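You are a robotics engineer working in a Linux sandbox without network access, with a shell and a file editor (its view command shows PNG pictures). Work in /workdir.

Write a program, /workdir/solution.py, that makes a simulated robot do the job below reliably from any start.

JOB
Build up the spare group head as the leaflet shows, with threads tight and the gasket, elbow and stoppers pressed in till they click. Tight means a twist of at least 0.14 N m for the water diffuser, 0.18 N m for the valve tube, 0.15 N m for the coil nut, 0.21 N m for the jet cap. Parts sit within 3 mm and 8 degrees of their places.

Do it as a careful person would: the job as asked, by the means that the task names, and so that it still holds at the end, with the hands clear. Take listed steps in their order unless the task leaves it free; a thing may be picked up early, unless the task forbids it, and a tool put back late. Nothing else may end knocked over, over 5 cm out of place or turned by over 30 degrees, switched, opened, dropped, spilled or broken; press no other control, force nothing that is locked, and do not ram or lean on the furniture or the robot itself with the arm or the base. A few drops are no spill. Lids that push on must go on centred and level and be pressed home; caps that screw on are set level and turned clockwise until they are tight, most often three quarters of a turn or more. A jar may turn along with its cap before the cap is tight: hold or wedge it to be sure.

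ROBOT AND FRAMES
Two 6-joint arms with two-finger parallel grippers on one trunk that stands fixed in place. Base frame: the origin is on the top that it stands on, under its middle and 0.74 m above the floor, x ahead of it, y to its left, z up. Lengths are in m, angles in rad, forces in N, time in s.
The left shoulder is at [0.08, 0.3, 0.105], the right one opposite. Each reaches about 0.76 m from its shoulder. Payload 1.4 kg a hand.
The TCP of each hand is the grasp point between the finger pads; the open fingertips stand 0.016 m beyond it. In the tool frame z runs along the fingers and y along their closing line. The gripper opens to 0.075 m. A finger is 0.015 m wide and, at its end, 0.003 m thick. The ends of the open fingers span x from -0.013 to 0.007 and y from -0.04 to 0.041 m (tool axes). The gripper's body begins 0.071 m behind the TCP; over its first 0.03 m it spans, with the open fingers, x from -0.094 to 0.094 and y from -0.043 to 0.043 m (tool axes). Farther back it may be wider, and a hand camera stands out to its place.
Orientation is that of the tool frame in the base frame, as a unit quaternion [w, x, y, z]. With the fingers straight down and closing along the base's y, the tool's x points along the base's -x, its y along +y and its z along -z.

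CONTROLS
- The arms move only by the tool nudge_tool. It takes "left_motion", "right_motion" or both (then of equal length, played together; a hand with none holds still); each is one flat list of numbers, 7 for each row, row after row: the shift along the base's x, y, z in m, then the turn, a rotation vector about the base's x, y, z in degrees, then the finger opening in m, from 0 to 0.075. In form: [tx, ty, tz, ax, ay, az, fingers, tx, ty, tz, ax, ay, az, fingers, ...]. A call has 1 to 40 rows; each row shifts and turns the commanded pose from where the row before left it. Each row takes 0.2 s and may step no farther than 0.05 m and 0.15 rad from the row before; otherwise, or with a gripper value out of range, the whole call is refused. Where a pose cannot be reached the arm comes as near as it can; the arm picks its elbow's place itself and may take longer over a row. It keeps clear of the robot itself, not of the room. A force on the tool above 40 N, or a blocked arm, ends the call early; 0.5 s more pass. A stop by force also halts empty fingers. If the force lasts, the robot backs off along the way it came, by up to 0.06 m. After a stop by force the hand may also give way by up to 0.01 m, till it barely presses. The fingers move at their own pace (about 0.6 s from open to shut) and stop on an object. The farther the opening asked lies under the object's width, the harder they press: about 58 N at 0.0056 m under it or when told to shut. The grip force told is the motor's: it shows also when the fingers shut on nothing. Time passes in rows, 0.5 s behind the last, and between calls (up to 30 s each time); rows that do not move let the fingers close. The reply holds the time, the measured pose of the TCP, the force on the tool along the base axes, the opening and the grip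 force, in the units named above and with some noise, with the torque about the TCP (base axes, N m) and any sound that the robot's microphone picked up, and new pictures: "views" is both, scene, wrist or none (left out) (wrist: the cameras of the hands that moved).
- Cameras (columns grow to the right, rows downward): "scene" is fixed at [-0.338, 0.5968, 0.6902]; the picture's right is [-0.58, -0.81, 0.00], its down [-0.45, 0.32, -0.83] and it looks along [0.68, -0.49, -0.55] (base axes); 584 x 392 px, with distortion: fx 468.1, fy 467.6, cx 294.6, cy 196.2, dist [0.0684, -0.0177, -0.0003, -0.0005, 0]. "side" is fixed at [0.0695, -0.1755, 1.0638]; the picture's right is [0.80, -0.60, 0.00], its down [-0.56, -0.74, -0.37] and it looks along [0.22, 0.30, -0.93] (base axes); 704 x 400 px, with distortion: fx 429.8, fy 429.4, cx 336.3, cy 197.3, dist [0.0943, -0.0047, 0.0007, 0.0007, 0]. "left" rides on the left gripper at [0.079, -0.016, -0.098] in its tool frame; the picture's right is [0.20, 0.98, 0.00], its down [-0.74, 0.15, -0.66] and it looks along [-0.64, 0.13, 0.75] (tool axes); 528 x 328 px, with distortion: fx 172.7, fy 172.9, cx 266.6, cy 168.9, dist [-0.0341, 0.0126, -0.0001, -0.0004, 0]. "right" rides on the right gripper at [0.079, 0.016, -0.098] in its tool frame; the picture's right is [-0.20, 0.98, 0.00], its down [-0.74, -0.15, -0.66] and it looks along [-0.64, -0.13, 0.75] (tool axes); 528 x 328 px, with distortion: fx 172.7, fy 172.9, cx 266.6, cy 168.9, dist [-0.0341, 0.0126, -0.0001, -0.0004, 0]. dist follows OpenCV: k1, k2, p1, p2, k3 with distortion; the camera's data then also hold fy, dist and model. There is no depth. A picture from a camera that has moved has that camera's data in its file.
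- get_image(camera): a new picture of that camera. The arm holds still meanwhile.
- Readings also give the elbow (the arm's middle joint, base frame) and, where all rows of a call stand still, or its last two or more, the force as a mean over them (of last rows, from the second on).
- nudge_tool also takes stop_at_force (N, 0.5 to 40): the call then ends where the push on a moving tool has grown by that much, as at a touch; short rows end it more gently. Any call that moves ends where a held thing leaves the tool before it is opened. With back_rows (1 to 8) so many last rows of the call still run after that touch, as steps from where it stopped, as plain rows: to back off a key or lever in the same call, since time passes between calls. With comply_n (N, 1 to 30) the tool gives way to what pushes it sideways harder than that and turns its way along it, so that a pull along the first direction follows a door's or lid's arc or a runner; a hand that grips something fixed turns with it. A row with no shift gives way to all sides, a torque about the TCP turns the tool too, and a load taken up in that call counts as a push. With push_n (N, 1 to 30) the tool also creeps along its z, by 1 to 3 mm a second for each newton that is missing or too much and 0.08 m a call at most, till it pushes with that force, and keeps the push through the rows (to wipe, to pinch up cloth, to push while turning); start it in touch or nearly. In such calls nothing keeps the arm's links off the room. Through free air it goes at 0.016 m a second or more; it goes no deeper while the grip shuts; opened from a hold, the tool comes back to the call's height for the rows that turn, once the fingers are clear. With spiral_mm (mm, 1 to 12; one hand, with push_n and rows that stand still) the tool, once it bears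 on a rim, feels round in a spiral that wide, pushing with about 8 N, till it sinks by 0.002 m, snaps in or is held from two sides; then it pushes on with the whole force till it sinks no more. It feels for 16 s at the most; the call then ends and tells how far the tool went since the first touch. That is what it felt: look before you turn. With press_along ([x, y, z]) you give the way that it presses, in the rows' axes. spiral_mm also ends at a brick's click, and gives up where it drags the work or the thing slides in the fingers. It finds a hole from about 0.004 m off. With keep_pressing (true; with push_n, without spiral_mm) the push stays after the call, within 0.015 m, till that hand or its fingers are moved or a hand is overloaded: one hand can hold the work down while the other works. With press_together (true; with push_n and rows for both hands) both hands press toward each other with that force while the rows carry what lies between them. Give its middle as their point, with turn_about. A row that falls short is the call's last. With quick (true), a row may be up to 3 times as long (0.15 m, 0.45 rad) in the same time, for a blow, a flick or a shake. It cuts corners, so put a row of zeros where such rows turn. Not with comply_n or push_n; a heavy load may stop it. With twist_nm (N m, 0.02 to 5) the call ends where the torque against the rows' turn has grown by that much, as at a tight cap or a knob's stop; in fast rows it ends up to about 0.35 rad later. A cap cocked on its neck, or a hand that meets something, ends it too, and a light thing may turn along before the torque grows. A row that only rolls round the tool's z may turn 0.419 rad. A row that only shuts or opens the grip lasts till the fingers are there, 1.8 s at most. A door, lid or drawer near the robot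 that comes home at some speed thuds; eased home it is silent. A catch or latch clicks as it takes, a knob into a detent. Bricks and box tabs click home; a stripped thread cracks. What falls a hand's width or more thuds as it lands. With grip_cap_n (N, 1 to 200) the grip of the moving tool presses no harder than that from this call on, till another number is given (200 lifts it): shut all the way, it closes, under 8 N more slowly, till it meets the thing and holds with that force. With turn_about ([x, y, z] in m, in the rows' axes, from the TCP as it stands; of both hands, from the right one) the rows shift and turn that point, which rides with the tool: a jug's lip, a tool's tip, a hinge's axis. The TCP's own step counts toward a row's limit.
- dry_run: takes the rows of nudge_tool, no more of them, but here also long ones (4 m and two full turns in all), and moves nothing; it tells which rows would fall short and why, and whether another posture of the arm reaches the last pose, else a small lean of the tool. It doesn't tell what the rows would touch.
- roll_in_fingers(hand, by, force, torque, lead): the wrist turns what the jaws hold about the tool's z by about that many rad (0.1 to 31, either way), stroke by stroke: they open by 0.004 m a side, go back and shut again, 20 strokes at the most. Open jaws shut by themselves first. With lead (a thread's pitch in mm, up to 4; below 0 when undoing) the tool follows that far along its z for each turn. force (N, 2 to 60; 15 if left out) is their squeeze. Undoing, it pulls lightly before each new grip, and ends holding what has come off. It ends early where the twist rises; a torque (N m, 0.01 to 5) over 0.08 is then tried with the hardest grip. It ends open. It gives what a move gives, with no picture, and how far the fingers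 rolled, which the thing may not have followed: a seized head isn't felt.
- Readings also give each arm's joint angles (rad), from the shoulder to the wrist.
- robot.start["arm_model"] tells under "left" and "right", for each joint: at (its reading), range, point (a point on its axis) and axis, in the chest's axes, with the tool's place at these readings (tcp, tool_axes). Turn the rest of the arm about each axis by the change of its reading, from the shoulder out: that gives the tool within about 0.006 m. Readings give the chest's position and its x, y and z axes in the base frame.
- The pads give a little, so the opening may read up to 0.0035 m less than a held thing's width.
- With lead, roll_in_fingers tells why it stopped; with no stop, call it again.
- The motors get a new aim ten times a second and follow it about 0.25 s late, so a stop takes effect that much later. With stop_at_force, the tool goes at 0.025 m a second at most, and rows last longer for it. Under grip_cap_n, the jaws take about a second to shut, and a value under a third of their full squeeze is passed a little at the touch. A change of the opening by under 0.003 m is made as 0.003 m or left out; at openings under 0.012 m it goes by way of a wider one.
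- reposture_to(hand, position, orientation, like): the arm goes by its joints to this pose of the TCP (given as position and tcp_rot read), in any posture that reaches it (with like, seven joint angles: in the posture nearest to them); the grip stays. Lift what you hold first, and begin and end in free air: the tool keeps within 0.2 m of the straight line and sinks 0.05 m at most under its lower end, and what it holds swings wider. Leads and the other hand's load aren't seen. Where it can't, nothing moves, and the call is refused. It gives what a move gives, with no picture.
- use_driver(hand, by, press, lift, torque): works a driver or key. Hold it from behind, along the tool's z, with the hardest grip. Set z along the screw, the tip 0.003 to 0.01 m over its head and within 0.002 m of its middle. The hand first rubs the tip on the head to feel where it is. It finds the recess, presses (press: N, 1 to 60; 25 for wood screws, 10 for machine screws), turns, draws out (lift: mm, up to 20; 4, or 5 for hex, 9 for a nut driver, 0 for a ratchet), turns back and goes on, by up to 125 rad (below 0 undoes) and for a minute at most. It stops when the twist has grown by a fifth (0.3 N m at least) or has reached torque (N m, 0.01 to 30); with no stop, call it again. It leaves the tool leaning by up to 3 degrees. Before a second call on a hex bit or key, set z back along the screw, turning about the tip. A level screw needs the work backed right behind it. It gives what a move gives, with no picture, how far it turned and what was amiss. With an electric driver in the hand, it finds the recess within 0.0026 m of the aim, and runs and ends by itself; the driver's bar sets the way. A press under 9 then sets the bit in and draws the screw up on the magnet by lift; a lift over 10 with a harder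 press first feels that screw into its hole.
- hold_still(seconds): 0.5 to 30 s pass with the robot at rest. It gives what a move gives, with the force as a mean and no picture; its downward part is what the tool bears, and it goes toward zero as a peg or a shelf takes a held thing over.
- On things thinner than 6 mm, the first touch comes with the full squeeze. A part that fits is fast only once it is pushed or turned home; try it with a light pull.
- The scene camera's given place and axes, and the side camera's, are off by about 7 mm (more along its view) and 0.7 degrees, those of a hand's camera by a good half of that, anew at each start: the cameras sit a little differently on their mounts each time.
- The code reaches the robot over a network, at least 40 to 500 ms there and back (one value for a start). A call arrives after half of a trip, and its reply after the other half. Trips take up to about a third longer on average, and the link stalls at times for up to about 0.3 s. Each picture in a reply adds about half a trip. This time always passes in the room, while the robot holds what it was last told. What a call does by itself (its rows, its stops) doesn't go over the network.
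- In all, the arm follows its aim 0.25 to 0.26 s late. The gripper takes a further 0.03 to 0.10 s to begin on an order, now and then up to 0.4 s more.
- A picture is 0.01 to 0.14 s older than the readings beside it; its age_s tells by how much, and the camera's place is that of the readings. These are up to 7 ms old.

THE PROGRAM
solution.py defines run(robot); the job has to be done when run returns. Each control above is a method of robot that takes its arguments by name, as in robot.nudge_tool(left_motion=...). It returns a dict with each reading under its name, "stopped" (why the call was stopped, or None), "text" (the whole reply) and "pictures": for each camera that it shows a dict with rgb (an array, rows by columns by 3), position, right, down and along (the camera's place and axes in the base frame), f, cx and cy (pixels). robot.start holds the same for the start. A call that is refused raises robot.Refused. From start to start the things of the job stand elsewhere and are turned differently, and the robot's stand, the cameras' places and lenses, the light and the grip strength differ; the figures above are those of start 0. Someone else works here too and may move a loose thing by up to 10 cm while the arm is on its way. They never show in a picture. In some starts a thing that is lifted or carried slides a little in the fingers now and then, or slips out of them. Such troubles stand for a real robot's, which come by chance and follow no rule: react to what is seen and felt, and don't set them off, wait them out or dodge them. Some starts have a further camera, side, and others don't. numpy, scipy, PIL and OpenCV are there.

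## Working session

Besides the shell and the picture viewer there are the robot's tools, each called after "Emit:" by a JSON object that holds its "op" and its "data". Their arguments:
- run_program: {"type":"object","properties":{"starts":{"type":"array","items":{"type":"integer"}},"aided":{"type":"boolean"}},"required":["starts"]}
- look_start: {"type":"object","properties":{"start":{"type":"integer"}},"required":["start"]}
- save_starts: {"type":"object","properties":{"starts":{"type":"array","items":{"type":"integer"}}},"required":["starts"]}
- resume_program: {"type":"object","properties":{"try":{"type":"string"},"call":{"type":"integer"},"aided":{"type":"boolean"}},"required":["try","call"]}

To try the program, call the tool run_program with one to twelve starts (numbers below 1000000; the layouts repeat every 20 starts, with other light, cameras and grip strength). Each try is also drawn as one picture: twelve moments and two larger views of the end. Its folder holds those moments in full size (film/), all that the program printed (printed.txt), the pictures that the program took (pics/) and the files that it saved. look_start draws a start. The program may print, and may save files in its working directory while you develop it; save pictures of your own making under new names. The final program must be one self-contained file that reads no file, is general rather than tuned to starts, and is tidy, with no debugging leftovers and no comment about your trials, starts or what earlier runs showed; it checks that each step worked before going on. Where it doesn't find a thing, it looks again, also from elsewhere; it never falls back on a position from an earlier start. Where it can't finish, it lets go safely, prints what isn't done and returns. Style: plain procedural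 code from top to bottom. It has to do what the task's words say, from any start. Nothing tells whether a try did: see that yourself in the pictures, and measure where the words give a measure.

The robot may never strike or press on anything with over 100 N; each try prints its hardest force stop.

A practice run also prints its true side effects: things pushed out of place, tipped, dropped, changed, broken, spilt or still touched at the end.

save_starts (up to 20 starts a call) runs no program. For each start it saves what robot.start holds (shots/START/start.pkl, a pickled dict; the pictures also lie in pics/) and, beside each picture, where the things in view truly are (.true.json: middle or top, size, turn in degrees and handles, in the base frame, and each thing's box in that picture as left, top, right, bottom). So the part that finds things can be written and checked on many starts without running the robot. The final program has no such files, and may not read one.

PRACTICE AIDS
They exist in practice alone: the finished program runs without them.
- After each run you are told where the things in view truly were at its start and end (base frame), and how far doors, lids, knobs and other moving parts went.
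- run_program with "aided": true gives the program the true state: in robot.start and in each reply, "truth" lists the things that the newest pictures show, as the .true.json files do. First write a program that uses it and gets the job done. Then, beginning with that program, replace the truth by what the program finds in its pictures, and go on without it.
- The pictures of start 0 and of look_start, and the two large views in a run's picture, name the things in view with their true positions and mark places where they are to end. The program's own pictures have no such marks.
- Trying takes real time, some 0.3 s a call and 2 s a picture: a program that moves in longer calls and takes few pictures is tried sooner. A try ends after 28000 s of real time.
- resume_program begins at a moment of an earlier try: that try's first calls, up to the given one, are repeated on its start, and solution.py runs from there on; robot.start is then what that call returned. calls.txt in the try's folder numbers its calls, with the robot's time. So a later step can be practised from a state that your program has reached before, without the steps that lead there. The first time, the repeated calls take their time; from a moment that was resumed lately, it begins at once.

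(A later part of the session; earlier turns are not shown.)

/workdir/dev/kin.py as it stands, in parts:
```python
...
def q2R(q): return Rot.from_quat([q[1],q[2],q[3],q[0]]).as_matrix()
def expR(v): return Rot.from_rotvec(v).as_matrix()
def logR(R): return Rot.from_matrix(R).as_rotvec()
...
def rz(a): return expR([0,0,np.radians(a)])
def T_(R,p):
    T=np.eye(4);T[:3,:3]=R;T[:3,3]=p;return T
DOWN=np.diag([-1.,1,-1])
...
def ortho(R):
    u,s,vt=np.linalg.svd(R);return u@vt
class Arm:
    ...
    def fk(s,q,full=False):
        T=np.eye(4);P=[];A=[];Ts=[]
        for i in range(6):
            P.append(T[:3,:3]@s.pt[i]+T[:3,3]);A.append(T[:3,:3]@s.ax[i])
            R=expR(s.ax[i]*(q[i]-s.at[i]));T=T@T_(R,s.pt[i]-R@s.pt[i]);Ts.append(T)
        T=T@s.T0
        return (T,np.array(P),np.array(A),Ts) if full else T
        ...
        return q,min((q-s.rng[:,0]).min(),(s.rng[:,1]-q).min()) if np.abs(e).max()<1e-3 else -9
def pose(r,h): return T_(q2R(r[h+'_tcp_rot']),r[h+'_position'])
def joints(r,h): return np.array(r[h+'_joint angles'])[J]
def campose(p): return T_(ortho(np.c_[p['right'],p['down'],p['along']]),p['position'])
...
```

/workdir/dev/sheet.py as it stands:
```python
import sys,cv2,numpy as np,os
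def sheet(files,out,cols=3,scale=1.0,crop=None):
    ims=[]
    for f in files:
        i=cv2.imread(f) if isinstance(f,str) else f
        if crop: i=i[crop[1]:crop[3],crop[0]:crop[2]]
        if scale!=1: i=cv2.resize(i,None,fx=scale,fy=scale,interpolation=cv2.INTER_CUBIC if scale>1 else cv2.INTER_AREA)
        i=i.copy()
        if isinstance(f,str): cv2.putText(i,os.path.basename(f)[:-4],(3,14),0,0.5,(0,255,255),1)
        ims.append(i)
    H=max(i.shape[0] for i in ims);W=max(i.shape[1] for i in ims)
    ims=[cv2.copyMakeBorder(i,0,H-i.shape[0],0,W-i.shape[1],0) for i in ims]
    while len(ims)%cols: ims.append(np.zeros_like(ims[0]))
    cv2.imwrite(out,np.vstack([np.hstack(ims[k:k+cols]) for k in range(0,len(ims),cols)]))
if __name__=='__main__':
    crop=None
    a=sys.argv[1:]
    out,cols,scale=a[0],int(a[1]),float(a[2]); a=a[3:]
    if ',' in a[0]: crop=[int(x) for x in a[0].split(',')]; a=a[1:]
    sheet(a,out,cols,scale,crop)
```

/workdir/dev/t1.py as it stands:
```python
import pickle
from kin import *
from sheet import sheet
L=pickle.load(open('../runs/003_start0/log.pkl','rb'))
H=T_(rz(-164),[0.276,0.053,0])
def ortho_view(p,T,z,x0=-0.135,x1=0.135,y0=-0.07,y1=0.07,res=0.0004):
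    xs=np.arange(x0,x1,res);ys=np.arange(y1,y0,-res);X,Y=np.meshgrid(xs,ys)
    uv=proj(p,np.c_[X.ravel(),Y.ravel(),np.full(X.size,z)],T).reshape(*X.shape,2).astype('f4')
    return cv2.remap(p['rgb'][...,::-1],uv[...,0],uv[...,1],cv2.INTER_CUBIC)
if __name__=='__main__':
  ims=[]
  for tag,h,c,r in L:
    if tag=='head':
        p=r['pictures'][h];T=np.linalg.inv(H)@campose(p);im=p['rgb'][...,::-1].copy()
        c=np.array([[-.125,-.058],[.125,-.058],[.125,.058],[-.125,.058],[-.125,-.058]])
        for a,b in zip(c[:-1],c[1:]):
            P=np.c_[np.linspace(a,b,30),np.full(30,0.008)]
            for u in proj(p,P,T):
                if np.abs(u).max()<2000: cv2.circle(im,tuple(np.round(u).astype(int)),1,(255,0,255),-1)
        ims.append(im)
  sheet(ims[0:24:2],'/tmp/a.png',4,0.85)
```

View /tmp/a.png

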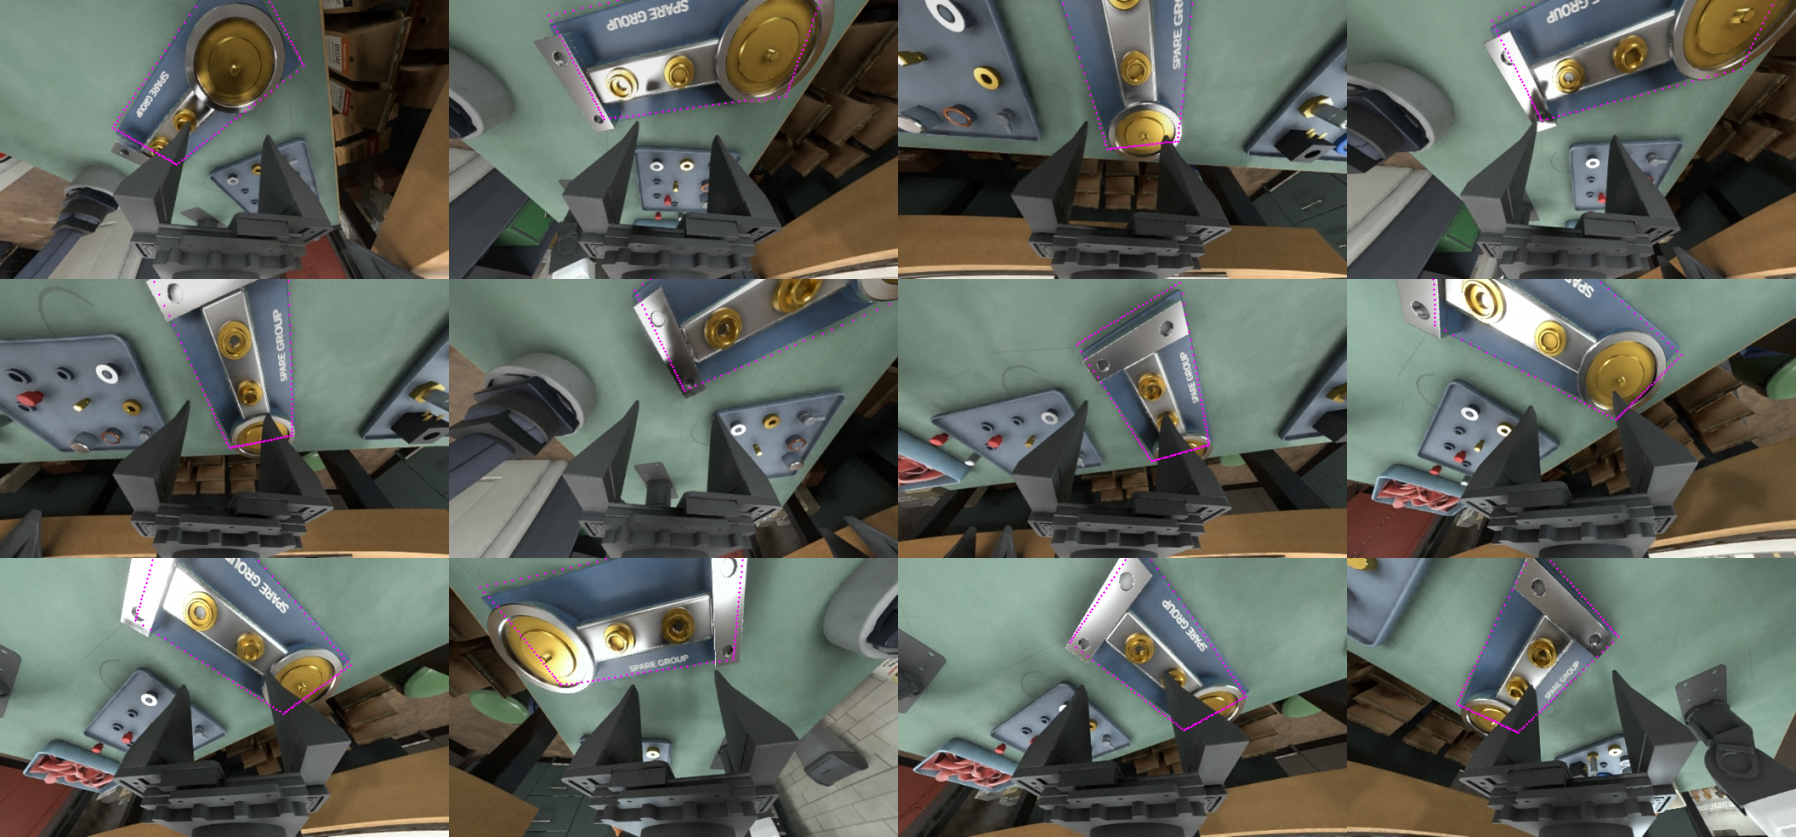

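```bash
cd /workdir/dev; cat > t2.py <<'EOF'
from t1 import *
V=[(h,r['pictures'][h]) for tag,h,c,r in L if tag=='head']
ims=[]
for i,z in((0,0.048),(2,0.045),(7,0.045),(11,0.045)):
    h,p=V[i];T=np.linalg.inv(H)@campose(p);im=ortho_view(p,T,z,res=0.0003)
    for x in range(-130,131,10):
        u=int((x+135)/0.3);cv2.line(im,(u,0),(u,8 if x%50 else 20),(0,255,255))
    for y in range(-60,61,10):
        v=int((70-y)/0.3);cv2.line(im,(0,v),(8 if y%50 else 20,v),(0,255,255))
    ims.append(im)
sheet(ims,'/tmp/a.png',2)
a=V[2][1]['rgb'][20:180,100:460,::-1];b=[r for t,h,c,r in L if t=='fing'][0]['pictures']['left']['rgb'][170:290,200:400,::-1]
sheet([cv2.resize(a,None,fx=5,fy=5,interpolation=cv2.INTER_CUBIC)],'/tmp/b.png',1)
EOF
python3 t2.py
```

```text
(no output)
```

View /tmp/a.png

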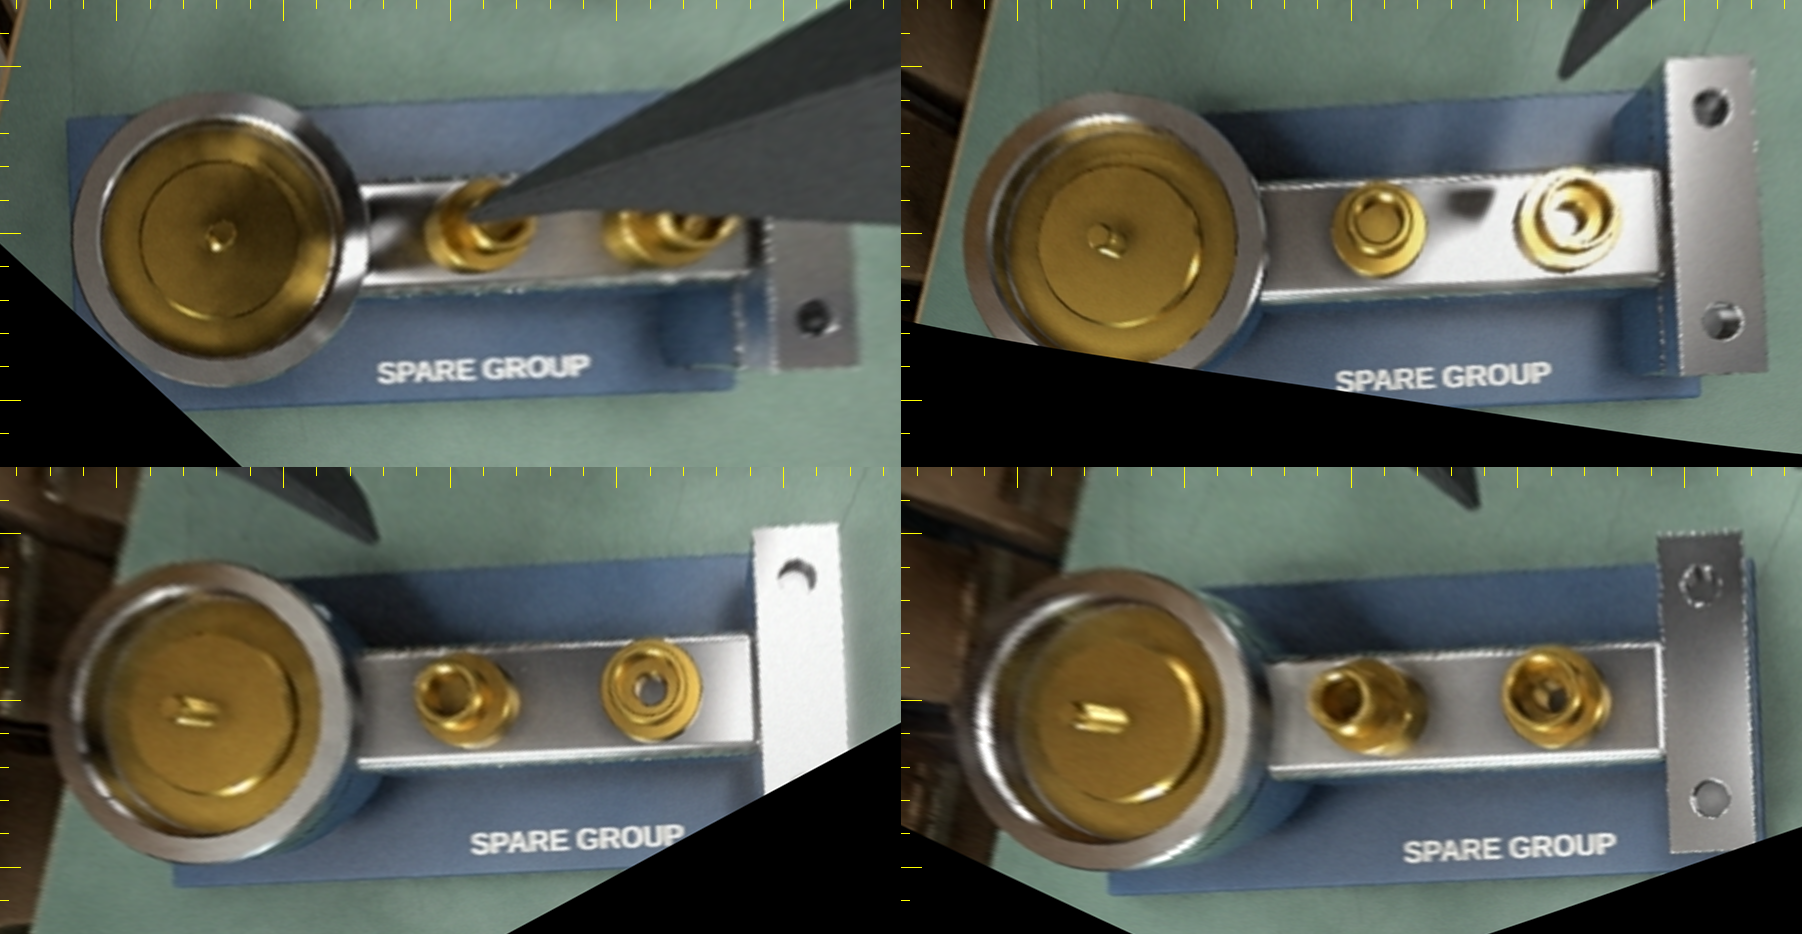

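```bash
cd /workdir/dev; cat > vis.py <<'EOF'
import numpy as np, cv2, pickle
from scipy.spatial.transform import Rotation as Rot
from kin import q2R,expR,logR,rx,ry,rz,T_,DOWN,ortho
inv=np.linalg.inv
np.set_printoptions(precision=2,suppress=True,linewidth=170)
def apply(T,P): return np.asarray(P,float)@T[:3,:3].T+T[:3,3]
def twist(v): return T_(expR(v[3:]),v[:3])
def tool(r,h): return T_(q2R(r[h+'_tcp_rot']),np.array(r[h+'_position'])*1000)
class Pic:
    def __init__(s,r,h):
        p=r['pictures'][h];s.h=h;s.rgb=p['rgb'];s.img=s.rgb.astype('f4')
        s.f=np.array([p['f'],p['fy']]);s.c=np.array([p['cx'],p['cy']]);s.dist=np.array(p['dist'])
        s.T=T_(ortho(np.c_[p['right'],p['down'],p['along']]),np.array(p['position'])*1000)
        if h in('left','right'): s.tool=tool(r,h);s.w=r[h+'_width']*1000;s.q=np.array(r[h+'_joint angles'])[[0,1,3,4,5,6]]
    def px(s,X):
        z=np.maximum(X[...,2],1e-3);x,y=X[...,0]/z,X[...,1]/z;r2=np.minimum(x*x+y*y,6);k1,k2,p1,p2,k3=s.dist
        g=1+r2*(k1+r2*(k2+r2*k3))
        return np.stack([x*g+2*p1*x*y+p2*(r2+2*x*x),y*g+p1*(r2+2*y*y)+2*p2*x*y],-1)*s.f+s.c
    def ray(s,uv):
        K=np.array([[s.f[0],0,s.c[0]],[0,s.f[1],s.c[1]],[0,0,1]])
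        n=cv2.undistortPointsIter(np.array(uv,float).reshape(-1,1,2),K,s.dist,None,None,(3,30,1e-9))[:,0]
        return np.c_[n,np.ones(len(n))]
def sample(img,uv):
    uv=np.asarray(uv,'f4');sh=uv.shape[:-1];uv=uv.reshape(-1,2);n=len(uv);pad=(-n)%1000
    uv=np.r_[uv,np.zeros((pad,2),'f4')].reshape(-1,1000,2)
    o=cv2.remap(img,uv[...,0],uv[...,1],cv2.INTER_CUBIC,borderMode=cv2.BORDER_REPLICATE)
    return o.reshape(-1,*img.shape[2:])[:n].reshape(*sh,*img.shape[2:])
def disc(x,y,z0,z1,r,hole=0,edges='tbsh'): return dict(c=np.array([x,y],float),z=(z0,z1),r=r,hole=hole,edges=edges)
def prism(corners,z0,z1,hole=0,edges='tbsh'):
    corners=np.array(corners,float);return dict(c=corners.mean(0),corners=corners,z=(z0,z1),hole=hole,edges=edges)
def box(x0,x1,y0,y1,z0,z1,**k): return prism([[x0,y0],[x1,y0],[x1,y1],[x0,y1]],z0,z1,**k)
def hexa(x,y,z0,z1,flats,turn=0,**k):
    a=np.radians(turn+30+60*np.arange(6));return prism(np.c_[x+np.cos(a)*flats/3**.5,y+np.sin(a)*flats/3**.5],z0,z1,**k)
def circle(c,r,z,n):
    a=(np.arange(n)+.5)*2*np.pi/n
    return np.c_[c[0]+r*np.cos(a),c[1]+r*np.sin(a),np.full(n,z)],np.c_[-np.sin(a),np.cos(a),np.zeros(n)]
def segment(a,b,n):
    a=np.array(a,float);b=np.array(b,float);t=(np.arange(n)+.5)/n
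    return a+t[:,None]*(b-a),np.tile((b-a)/np.linalg.norm(b-a),(n,1))
def edges(solids,eye,step,ref=None):
    P=[];D=[];I=[]
    for k,(s,s0) in enumerate(zip(solids,ref or solids)):
        out=[];z0,z1=s['z'];N=lambda l:max(1,int(round(abs(l)/step)))
        nz=N(s0['z'][1]-s0['z'][0])
        for e,z in(('t',z1),('b',z0)):
            if e not in s['edges']: continue
            if 'r' in s: out.append((e,circle(s['c'],s['r'],z,N(2*np.pi*s0['r']))))
            else:
                C=s['corners'];C0=s0['corners']
                for i in range(len(C)): out.append((e,segment([*C[i-1],z],[*C[i],z],N(np.linalg.norm(C0[i]-C0[i-1])))))
        if 's' in s['edges']:
            if 'r' in s:
                d=eye[:2]-s['c'];L=max(np.linalg.norm(d),s['r']*1.001);a=np.arctan2(d[1],d[0])+np.array([1,-1])*np.arccos(s['r']/L)
                C=s['c']+s['r']*np.c_[np.cos(a),np.sin(a)]
            else: C=s['corners']
            for c in C: out.append(('s',segment([*c,z0],[*c,z1],nz)))
        if s0['hole'] and 'h' in s['edges']: out.append(('h',circle(s['c'],s['hole'],z1,N(2*np.pi*s0['hole']))))
        for e,(p,d) in out: P.append(p);D.append(d);I+=[k*4+'tbsh'.index(e)]*len(p)
    return np.vstack(P),np.vstack(D),np.array(I)
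def round_span(o,d,r):
    a=(d*d).sum(1)+1e-12;b=d@o;q=b*b-a*(o@o-r*r);sq=np.sqrt(np.maximum(q,0))
    return np.where(q>0,(-b-sq)/a,np.inf),np.where(q>0,(-b+sq)/a,-np.inf)
def hit(s,eye,d,shrink=0):
    """Least t at which eye+t*d is inside the solid."""
    dz=np.where(np.abs(d[:,2])<1e-9,1e-9,d[:,2]);a=(s['z'][0]+shrink-eye[2])/dz;b=(s['z'][1]-shrink-eye[2])/dz
    t0,t1=np.maximum(np.minimum(a,b),0),np.maximum(a,b)
    if 'r' in s:
        a,b=round_span(eye[:2]-s['c'],d[:,:2],s['r']-shrink);t0,t1=np.maximum(t0,a),np.minimum(t1,b)
    else:
        C=s['corners'];E=C-np.roll(C,1,0);Nn=np.c_[E[:,1],-E[:,0]]/np.linalg.norm(E,axis=1)[:,None]
        num=((C-eye[:2])*Nn).sum(1)-shrink;den=d[:,:2]@Nn.T;den=np.where(np.abs(den)<1e-9,1e-9,den);t=num/den
        t0=np.maximum(t0,np.where(den<0,t,-np.inf).max(1));t1=np.minimum(t1,np.where(den>0,t,np.inf).min(1))
    if s['hole']:
        a,b=round_span(eye[:2]-s['c'],d[:,:2],s['hole']+shrink);t0=np.where((a<=t0)&(t0<b),b,t0)
    return np.where(t0<t1,t0,np.inf)
def visible(solids,eye,P):
    ok=np.ones(len(P),bool)
    for s in solids: ok&=hit(s,eye,P-eye,0.15)>1
    return ok
def finger_mask(pic):
    m=np.zeros(pic.rgb.shape[:2],'u1')
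    poly=np.array([[222,138],[130,228],[150,328],[380,328],[396,258],[315,152],[300,200],[298,250],[205,250]],float)
    if pic.h=='right': poly[:,0]=533-poly[:,0]
    cv2.fillPoly(m,[poly.astype(int)],1)
    return cv2.dilate(m,np.ones((17,17),'u1'))
def search(pic,X,D,reach,mask=None,img=None):
    """X,D in camera frame. Returns uv, normal, offsets of best edge, strength."""
    uv=pic.px(X);t=pic.px(X+D*0.2)-uv;ln=np.linalg.norm(t,axis=1);t/=ln[:,None]+1e-9;n=np.c_[-t[:,1],t[:,0]]
    H,W=pic.rgb.shape[:2]
    ok=(X[:,2]>20)&(uv[:,0]>3)&(uv[:,0]<W-4)&(uv[:,1]>3)&(uv[:,1]<H-4)&(ln*X[:,2]/pic.f[0]>0.05)
    if mask is not None: ok&=mask[np.clip(uv[:,1],0,H-1).astype(int),np.clip(uv[:,0],0,W-1).astype(int)]==0
    s=np.arange(-reach-1,reach+1.01,0.5)
    img=pic.img if img is None else img
    prof=sum(sample(img,uv[:,None]+n[:,None]*s[None,:,None]+t[:,None]*k) for k in(-1,0,1))/3
    g=np.linalg.norm(prof[:,2:]-prof[:,:-2],axis=2);s=s[1:-1]
    peak=(g[:,1:-1]>=g[:,2:])&(g[:,1:-1]>g[:,:-2])
    sc=np.where(peak,np.minimum(g[:,1:-1],60)**.5*np.exp(-.5*(s[1:-1]/reach*1.3)**2),0);k=sc.argmax(1)+1;i=np.arange(len(k))
    a,b,c=g[i,k-1],g[i,k],g[i,k+1];off=s[k]+0.25*(a-c)/np.minimum(a-2*b+c,-1e-6)
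    ok&=(sc.max(1)>0)&(b>8)
    return uv,n,off,b,ok
def draw(pic,uvs,cols,scale=3,crop=None):
    im=pic.rgb[...,::-1];x0,y0=0,0
    if crop is not None: x0,y0,x1,y1=[int(v) for v in crop];im=cv2.copyMakeBorder(im,200,200,200,200,0)[y0+200:y1+200,x0+200:x1+200]
    im=cv2.resize(im,None,fx=scale,fy=scale,interpolation=cv2.INTER_CUBIC)
    for uv,col in zip(uvs,cols):
        for u in uv:
            if np.abs(u).max()<3000: cv2.circle(im,tuple((((u-[x0,y0]+.5)*scale-.5)*16).astype(int)),14,col,-1,cv2.LINE_AA,4)
    return im
EOF
cat > ba.py <<'EOF'
from vis import *
from sheet import sheet
def ba(pics,Ts,model,par,free,reaches,step=2.5,prior=None,masks=None,fix_pose=False,psig=(10,10,10,.08,.08,.08),verbose=True):
    """Ts: body->camera."""
    par=dict(par);Ts=[T.copy() for T in Ts];par0=dict(par);T0=[T.copy() for T in Ts];masks=masks or [finger_mask(p) for p in pics]
    for reach in reaches:
        nf=len(free);n=nf+6*len(pics);A=np.zeros((n,n));b=np.zeros(n);S=model(par);res=[];out=[]
        Sd=[model({**par,k:par[k]+0.02}) for k in free]
        for j,(p,T) in enumerate(zip(pics,Ts)):
            eye=inv(T)[:3,3];P,D,I=edges(S,eye,step);v=visible(S,eye,P)
            X=apply(T,P);uv,nn,off,g,ok=search(p,X,D@T[:3,:3].T,reach,masks[j]);ok&=v
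            out.append((uv[v],(uv+nn*off[:,None])[ok],I[ok],off[ok]))
            Jm=np.zeros((ok.sum(),n))
            for k,s in enumerate(Sd): Jm[:,k]=((p.px(apply(T,edges(s,eye,step,S)[0][ok]))-uv[ok])*nn[ok]).sum(1)/0.02
            if not fix_pose:
              for k in range(6):
                e=np.zeros(6);e[k]=1e-2 if k<3 else 1e-4
                Jm[:,nf+6*j+k]=((p.px(apply(twist(e),X[ok]))-uv[ok])*nn[ok]).sum(1)/e[k]
            w=np.minimum(g[ok]/30,1)/(1+(off[ok]/(reach*.25))**2)/0.5**2
            A+=Jm.T@(Jm*w[:,None]);b+=Jm.T@(w*off[ok]);res+=list(off[ok])
            sl=slice(nf+6*j,nf+6*j+6);W=np.diag(1/np.array(psig)**2);E=T@inv(T0[j]);A[sl,sl]+=W;b[sl]-=W@np.r_[E[:3,3],logR(E[:3,:3])]
        for k,f in enumerate(free): A[k,k]+=1/2**2;b[k]-=(par[f]-par0[f])/2**2
        d=np.linalg.solve(A,b)
        for k,f in enumerate(free): par[f]+=d[k]
        Ts=[twist(d[nf+6*j:nf+6*j+6])@T for j,T in enumerate(Ts)]
    if verbose: print('median res',np.median(np.abs(res)),len(res))
    return par,Ts,out
EOF
cat > t3.py <<'EOF'
from ba import *
L=pickle.load(open('../runs/003_start0/log.pkl','rb'))
H=T_(rz(-164),[276,53,0])
pics=[Pic(r,h) for tag,h,c,r in L if tag=='head']
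Ts=[inv(p.T)@H for p in pics]
def coarse(p): 
    return [box(-125,125,-58,58,0,p['pz'],edges='t'),disc(p['bx'],0,8,p['bz'],p['br'],p['bh'],'th'),box(-30,p['k0'],-20,20,8,38,edges=''),box(p['k0'],p['k1'],-p['ky'],p['ky'],8,p['kz'],edges='t'),
      disc(p['hx'],p['hy'],p['kz']-.01,p['kz'],p['hr'],edges='t'),disc(p['hx'],-p['hy'],p['kz']-.01,p['kz'],p['hr'],edges='t')]
par=dict(pz=8,bx=-68,bz=48,br=45,bh=36.5,k0=95,k1=121,ky=48,kz=46,hx=108,hy=32,hr=5.5)
par,Ts,out=ba(pics,Ts,coarse,par,[],[12,12,10,10,8,8,6,6,6])
par,Ts,out=ba(pics,Ts,coarse,par,list(par),[6,6,5,5,4,4,4,3,3,3,3,2,2,2,2])
print({k:round(v,2) for k,v in par.items()})
for p,T in zip(pics,Ts):
    E=H@inv(T)@inv(p.T)@p.tool;print(p.h,p.q,E[:3,3]-p.tool[:3,3],np.degrees(logR(E[:3,:3]@p.tool[:3,:3].T)))
pickle.dump((par,Ts),open('/tmp/ba1.pkl','wb'))
sheet([draw(p,o[:1],[(255,0,255)],1.5,(60,0,460,220)) for p,o in zip(pics,out)][::2],'/tmp/a.png',3)
EOF
python3 t3.py
```

```text
median res 0.5396417714655399 8617
median res 0.2660607546567917 8421
{'pz': np.float64(9.73), 'bx': np.float64(-71.68), 'bz': np.float64(47.23), 'br': np.float64(45.71), 'bh': np.float64(37.15), 'k0': np.float64(96.9), 'k1': np.float64(122.97), 'ky': np.float64(48.4), 'kz': np.float64(44.45), 'hx': np.float64(109.88), 'hy': np.float64(32.28), 'hr': np.float64(5.49)}
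left [ 0.92  0.4   1.47  1.27  1.57 -1.32] [1.12 0.7  2.55] [ 0.44 -0.88 -2.32]
left [ 1.12  0.27  1.65  1.22  1.57 -1.31] [1.42 0.33 1.86] [-0.26 -0.42 -2.54]
left [ 1.01  0.48  1.35  1.31  1.57 -0.63] [-2.54  1.37  1.93] [-0.43 -0.76 -2.73]
left [ 0.85  0.58  1.2   1.36  1.57 -0.01] [-5.98  0.31  2.52] [-0.   -0.59 -2.49]
left [0.69 0.49 1.34 1.31 1.57 0.62] [-9.04 -4.78  3.72] [ 0.49 -0.89 -2.53]
left [0.59 0.27 1.65 1.22 1.57 1.3 ] [-8.77 -9.18  5.47] [ 1.14 -2.65 -2.39]
left [ 1.17  0.42  1.45  1.27  1.57 -0.61] [-1.66  2.29  1.55] [-0.23 -0.82 -2.27]
left [1.   0.5  1.33 1.31 1.57 0.  ] [-6.56 -0.11  1.71] [ 0.43 -0.42 -2.61]
left [0.84 0.42 1.45 1.27 1.57 0.62] [-3.75 -1.96  3.14] [ 0.53 -1.66 -2.3 ]
left [0.72 0.21 1.73 1.21 1.57 1.29] [-9.26 -6.85  4.57] [ 0.06 -2.69 -2.4 ]
left [ 1.33  0.38  1.5   1.26  1.57 -0.61] [-1.46  2.83  1.73] [-0.43 -0.61 -2.36]
left [ 1.16  0.46  1.39  1.29  1.57 -0.  ] [-6.74  0.66  1.42] [ 0.23 -0.59 -2.76]
left [0.99 0.38 1.51 1.26 1.57 0.61] [-8.94 -4.02  2.32] [ 0.92 -0.64 -2.52]
left [0.88 0.17 1.77 1.2  1.57 1.28] [-9.12 -7.73  3.22] [ 0.72 -2.55 -2.39]
right [0.81 0.61 1.16 1.37 1.57 1.36] [ 3.88 -2.03  3.66] [ 0.8  -0.19 -1.86]
right [ 1.23  0.61  1.16  1.37  1.57 -1.36] [-5.17 -3.8   3.78] [-0.26 -2.21 -2.42]
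right [0.88 0.46 1.4  1.29 1.57 1.33] [-6.29  4.76  3.04] [-2.45 -5.86  0.57]
right [0.96 0.72 0.97 1.45 1.57 0.64] [3.51 0.13 2.96] [ 0.95  0.7  -2.19]
right [ 1.25  0.73  0.97  1.45  1.57 -0.65] [-3.35  0.14  3.23] [-0.56 -0.74 -2.13]
right [ 1.34  0.46  1.39  1.29  1.57 -1.34] [-8.13 -4.5   5.1 ] [ 0.97 -5.49 -1.86]
right [0.96 0.34 1.56 1.25 1.57 1.31] [ 3.01 -0.07  3.73] [ 0.11  0.59 -2.15]
right [1.06 0.56 1.22 1.35 1.57 0.62] [2.6  0.89 3.38] [ 0.58  0.51 -2.37]
right [ 1.21  0.67  1.06  1.41  1.57 -0.01] [-1.14  1.76  2.56] [-0.    0.38 -2.19]
right [ 1.36  0.57  1.23  1.35  1.57 -0.64] [-5.31 -0.22  1.64] [-1.28 -1.1  -1.92]
right [ 1.46  0.35  1.55  1.25  1.57 -1.33] [-12.24  -6.65  -3.02] [ 2.12 -9.7  -1.92]
```

View /tmp/a.png

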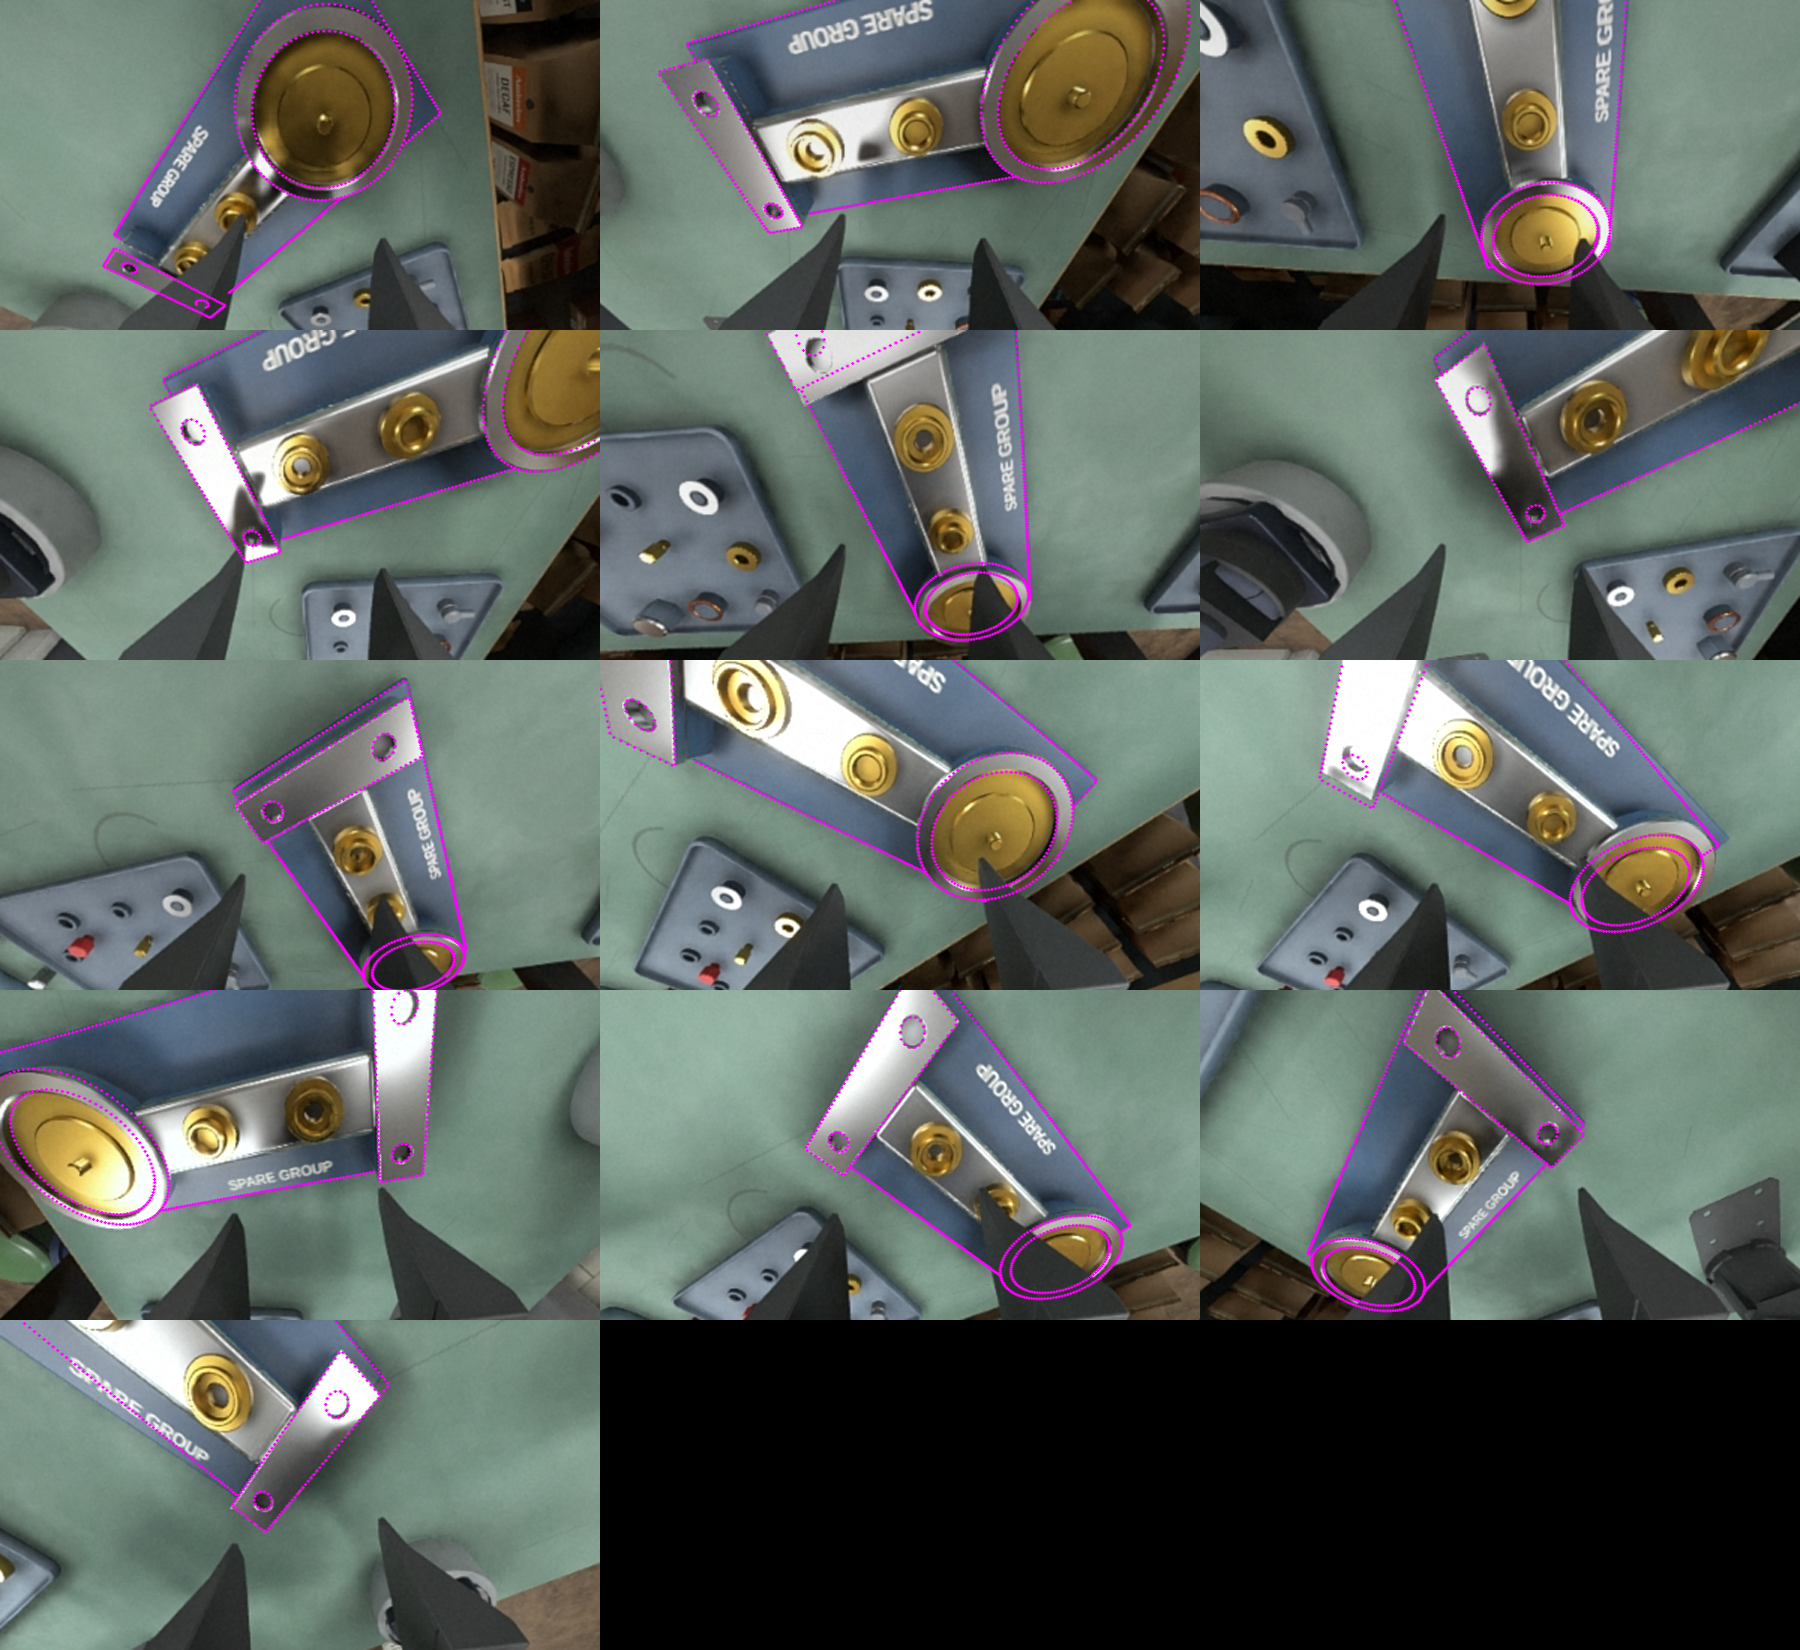

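```bash
cd /workdir/dev; cat > t4.py <<'EOF'
from ba import *
from kin import Arm
from scipy.optimize import least_squares
L=pickle.load(open('../runs/003_start0/log.pkl','rb'));st=pickle.load(open('../shots/0/start.pkl','rb'))
H=T_(rz(-164),[276,53,0])
pics=[Pic(r,h) for tag,h,c,r in L if tag=='head']
par,Ts=pickle.load(open('/tmp/ba1.pkl','rb'))
arms={h:Arm(st,h) for h in('left','right')}
def pred(p,x):
    T,P,A,_=arms[p.h].fk(p.q,True);P=P*1000;E=np.eye(4)
    for i in range(6): R=expR(A[i]*x[i]);E=E@T_(R,P[i]-R@P[i])
    return E@p.T@twist(x[6:12])
def fitkin(Ts):
    out=list(Ts)
    for h in arms:
        idx=[i for i,p in enumerate(pics) if p.h==h]
        def res(x,raw=False):
            r=[]
            for i in idx:
                E=Ts[i]@inv(H)@pred(pics[i],x);c=np.array([0,0,130.]);r.append(np.r_[apply(E,c)-c,np.degrees(logR(E[:3,:3]))*2])
            return np.array(r) if raw else np.r_[np.ravel(r),x[:6]/0.05*.3,x[6:9]/4*.3,x[9:]/0.008*.3]
        x=least_squares(res,np.zeros(12),loss='cauchy',f_scale=0.7,x_scale=[.01]*6+[1]*3+[.01]*3).x
        print(h,np.degrees(x[:6]),x[6:9],np.degrees(x[9:]));r=res(x,True);r[:,3:]/=2;R_[h]=r
        for i in idx: out[i]=inv(pred(pics[i],x))@H
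    return out
R_={}
def full(p): 
    return [box(-125,125,-58,58,0,p['pz'],edges='tbs'),disc(p['bx'],0,p['fz'],p['bz'],p['br'],p['bh'],'th'),disc(p['bx'],0,10,p['fz'],p['br'],edges=''),box(-30,p['k0'],-20,20,10,p['az'],edges=''),box(p['k0'],p['k1'],-p['ky'],p['ky'],10,p['kz'],edges='t'),
      disc(p['hx'],p['hy'],p['kz']-.01,p['kz'],p['hr'],edges='t'),disc(p['hx'],-p['hy'],p['kz']-.01,p['kz'],p['hr'],edges='t'),
      disc(p['bx'],0,p['fz'],p['dz'],p['dr'],edges='t'),
      disc(p['vx'],0,p['az'],p['vz'],p['vr'],edges='t'),disc(p['jx'],0,p['az'],p['jz'],p['jr'],edges='t'),
      disc(p['vx'],0,p['vz'],p['vz2'],p['vr2'],edges=''),disc(p['jx'],0,p['jz'],p['jz2'],p['jr2'],edges='')]
par.update(fz=36,az=36,dz=40,dr=25,vx=8,jx=63,vz=44,jz=44,vr=14,jr=15.5,vz2=54,jz2=52,vr2=9,jr2=11)
free=[k for k in par if k not in('fz','az','vz2','jz2','vr2','jr2')]
for it in range(3):
    Ts=fitkin(Ts)
    par,Ts,out=ba(pics,Ts,full,par,free,[4,3,3,3,2,2,2,1.5,1.5],psig=(2,2,2,.015,.015,.015))
    print({k:round(float(v),2) for k,v in par.items()})
fitkin(Ts)
for h in R_: print(R_[h])
pickle.dump((par,Ts),open('/tmp/ba2.pkl','wb'))
ims=[]
for i in(0,1,2,6,7,10,11,18):
    p=pics[i];u=p.px(apply(Ts[i],[35,0,45]));ims.append(draw(p,out[i][:1],[(255,0,255)],5,(u[0]-85,u[1]-45,u[0]+85,u[1]+45)))
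sheet(ims,'/tmp/a.png',2)
EOF
python3 t4.py
```

```text
left [ 1.16 -0.12  0.85 -1.14  1.24 -1.3 ] [ 0.41 -1.68 -6.86] [-0.39 -0.41 -0.29]
right [-0.   -1.6   1.   -0.14  0.51  1.98] [2.54 3.23 5.32] [1.2  0.04 0.03]
median res 0.3063890114426613 11070
{'pz': 8.3, 'bx': -71.73, 'bz': 46.73, 'br': 45.57, 'bh': 36.96, 'k0': 96.6, 'k1': 122.66, 'ky': 48.37, 'kz': 43.44, 'hx': 109.71, 'hy': 32.35, 'hr': 5.5, 'fz': 36.0, 'az': 36.0, 'dz': 41.82, 'dr': 25.19, 'vx': 7.95, 'jx': 63.99, 'vz': 41.81, 'jz': 44.02, 'vr': 14.26, 'jr': 15.43, 'vz2': 54.0, 'jz2': 52.0, 'vr2': 9.0, 'jr2': 11.0}
left [ 0.93  0.45  0.78 -1.4   0.56 -1.49] [-0.82 -0.13 -9.7 ] [-0.08  0.01  0.12]
right [-0.19 -1.08  0.07  0.56  0.06  1.93] [2.47 2.15 6.5 ] [ 1.16 -0.01  0.01]
median res 0.278600737452507 11168
{'pz': 9.38, 'bx': -71.9, 'bz': 47.57, 'br': 45.52, 'bh': 37.0, 'k0': 96.86, 'k1': 122.99, 'ky': 48.45, 'kz': 44.22, 'hx': 109.97, 'hy': 32.35, 'hr': 5.53, 'fz': 36.0, 'az': 36.0, 'dz': 44.38, 'dr': 25.03, 'vx': 7.89, 'jx': 64.45, 'vz': 42.32, 'jz': 44.17, 'vr': 14.39, 'jr': 15.57, 'vz2': 54.0, 'jz2': 52.0, 'vr2': 9.0, 'jr2': 11.0}
left [ 0.96  0.88  0.75 -1.53  0.54 -1.47] [ -1.07   0.86 -12.95] [-0.45  0.08  0.18]
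right [-0.23 -1.2  -0.02  0.7   0.04  1.94] [2.96 1.62 6.87] [ 1.06 -0.08 -0.07]
median res 0.278290331363678 11195
{'pz': 10.25, 'bx': -71.99, 'bz': 48.41, 'br': 45.48, 'bh': 37.01, 'k0': 96.99, 'k1': 123.13, 'ky': 48.48, 'kz': 44.98, 'hx': 110.09, 'hy': 32.36, 'hr': 5.53, 'fz': 36.0, 'az': 36.0, 'dz': 44.97, 'dr': 25.06, 'vx': 8.01, 'jx': 64.64, 'vz': 43.18, 'jz': 44.67, 'vr': 14.43, 'jr': 15.54, 'vz2': 54.0, 'jz2': 52.0, 'vr2': 9.0, 'jr2': 11.0}
left [ 0.98  1.    0.68 -1.48  0.57 -1.46] [ -1.09   1.16 -14.06] [-0.59  0.08  0.17]
right [-0.22 -1.27  0.27  0.43  0.    1.95] [2.92 2.65 5.5 ] [ 1.01 -0.08 -0.07]
[[ 0.52  0.25 -0.56 -0.81 -0.26  0.04]
 [ 0.37  0.73 -1.43  0.09 -0.08 -0.1 ]
 [-0.15 -0.07  0.09  0.45 -0.1  -0.19]
 [-0.9  -0.62  0.7  -0.    0.05  0.05]
 [-0.24 -0.87  1.17  0.08 -0.19 -0.08]
 [-1.26 -0.13 -0.06  0.08  0.61  0.51]
 [-0.89  0.45 -0.09 -0.24  0.18  0.05]
 [ 0.12 -0.41 -0.24 -0.42  0.27 -0.05]
 [ 0.17 -0.33  0.62  0.03 -0.12 -0.14]
 [ 0.06 -0.04  0.93  0.04 -0.16 -0.06]
 [-0.35  0.43 -0.76 -0.18  0.31  0.19]
 [ 0.59 -0.13 -0.63 -0.06  0.04  0.07]
 [ 1.27  0.06 -0.03  0.12 -0.35 -0.22]
 [ 0.02  0.55  0.4   0.16  0.23  0.46]]
[[-0.14 -0.1   0.73  0.27 -0.16  0.03]
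 [ 0.15  0.27  0.2  -0.51  0.07  0.07]
 [-0.28 -0.08  2.03 -0.16  0.03  0.2 ]
 [ 0.53 -0.48 -0.29 -0.1   0.04 -0.36]
 [-0.52  1.62 -0.37  0.65  0.39  0.51]
 [ 0.42  0.29 -0.31 -0.12 -0.46 -0.44]
 [ 1.05 -0.24  2.26 -0.22  0.13  0.02]
 [ 1.3  -0.4   0.84  0.11 -0.28 -0.57]
 [-0.27  1.07 -0.36  0.39  0.06  0.11]
 [-1.11  1.35 -0.81  0.02  0.17  0.2 ]
 [-0.18 -0.55  0.12 -0.02 -0.84 -0.52]]
```

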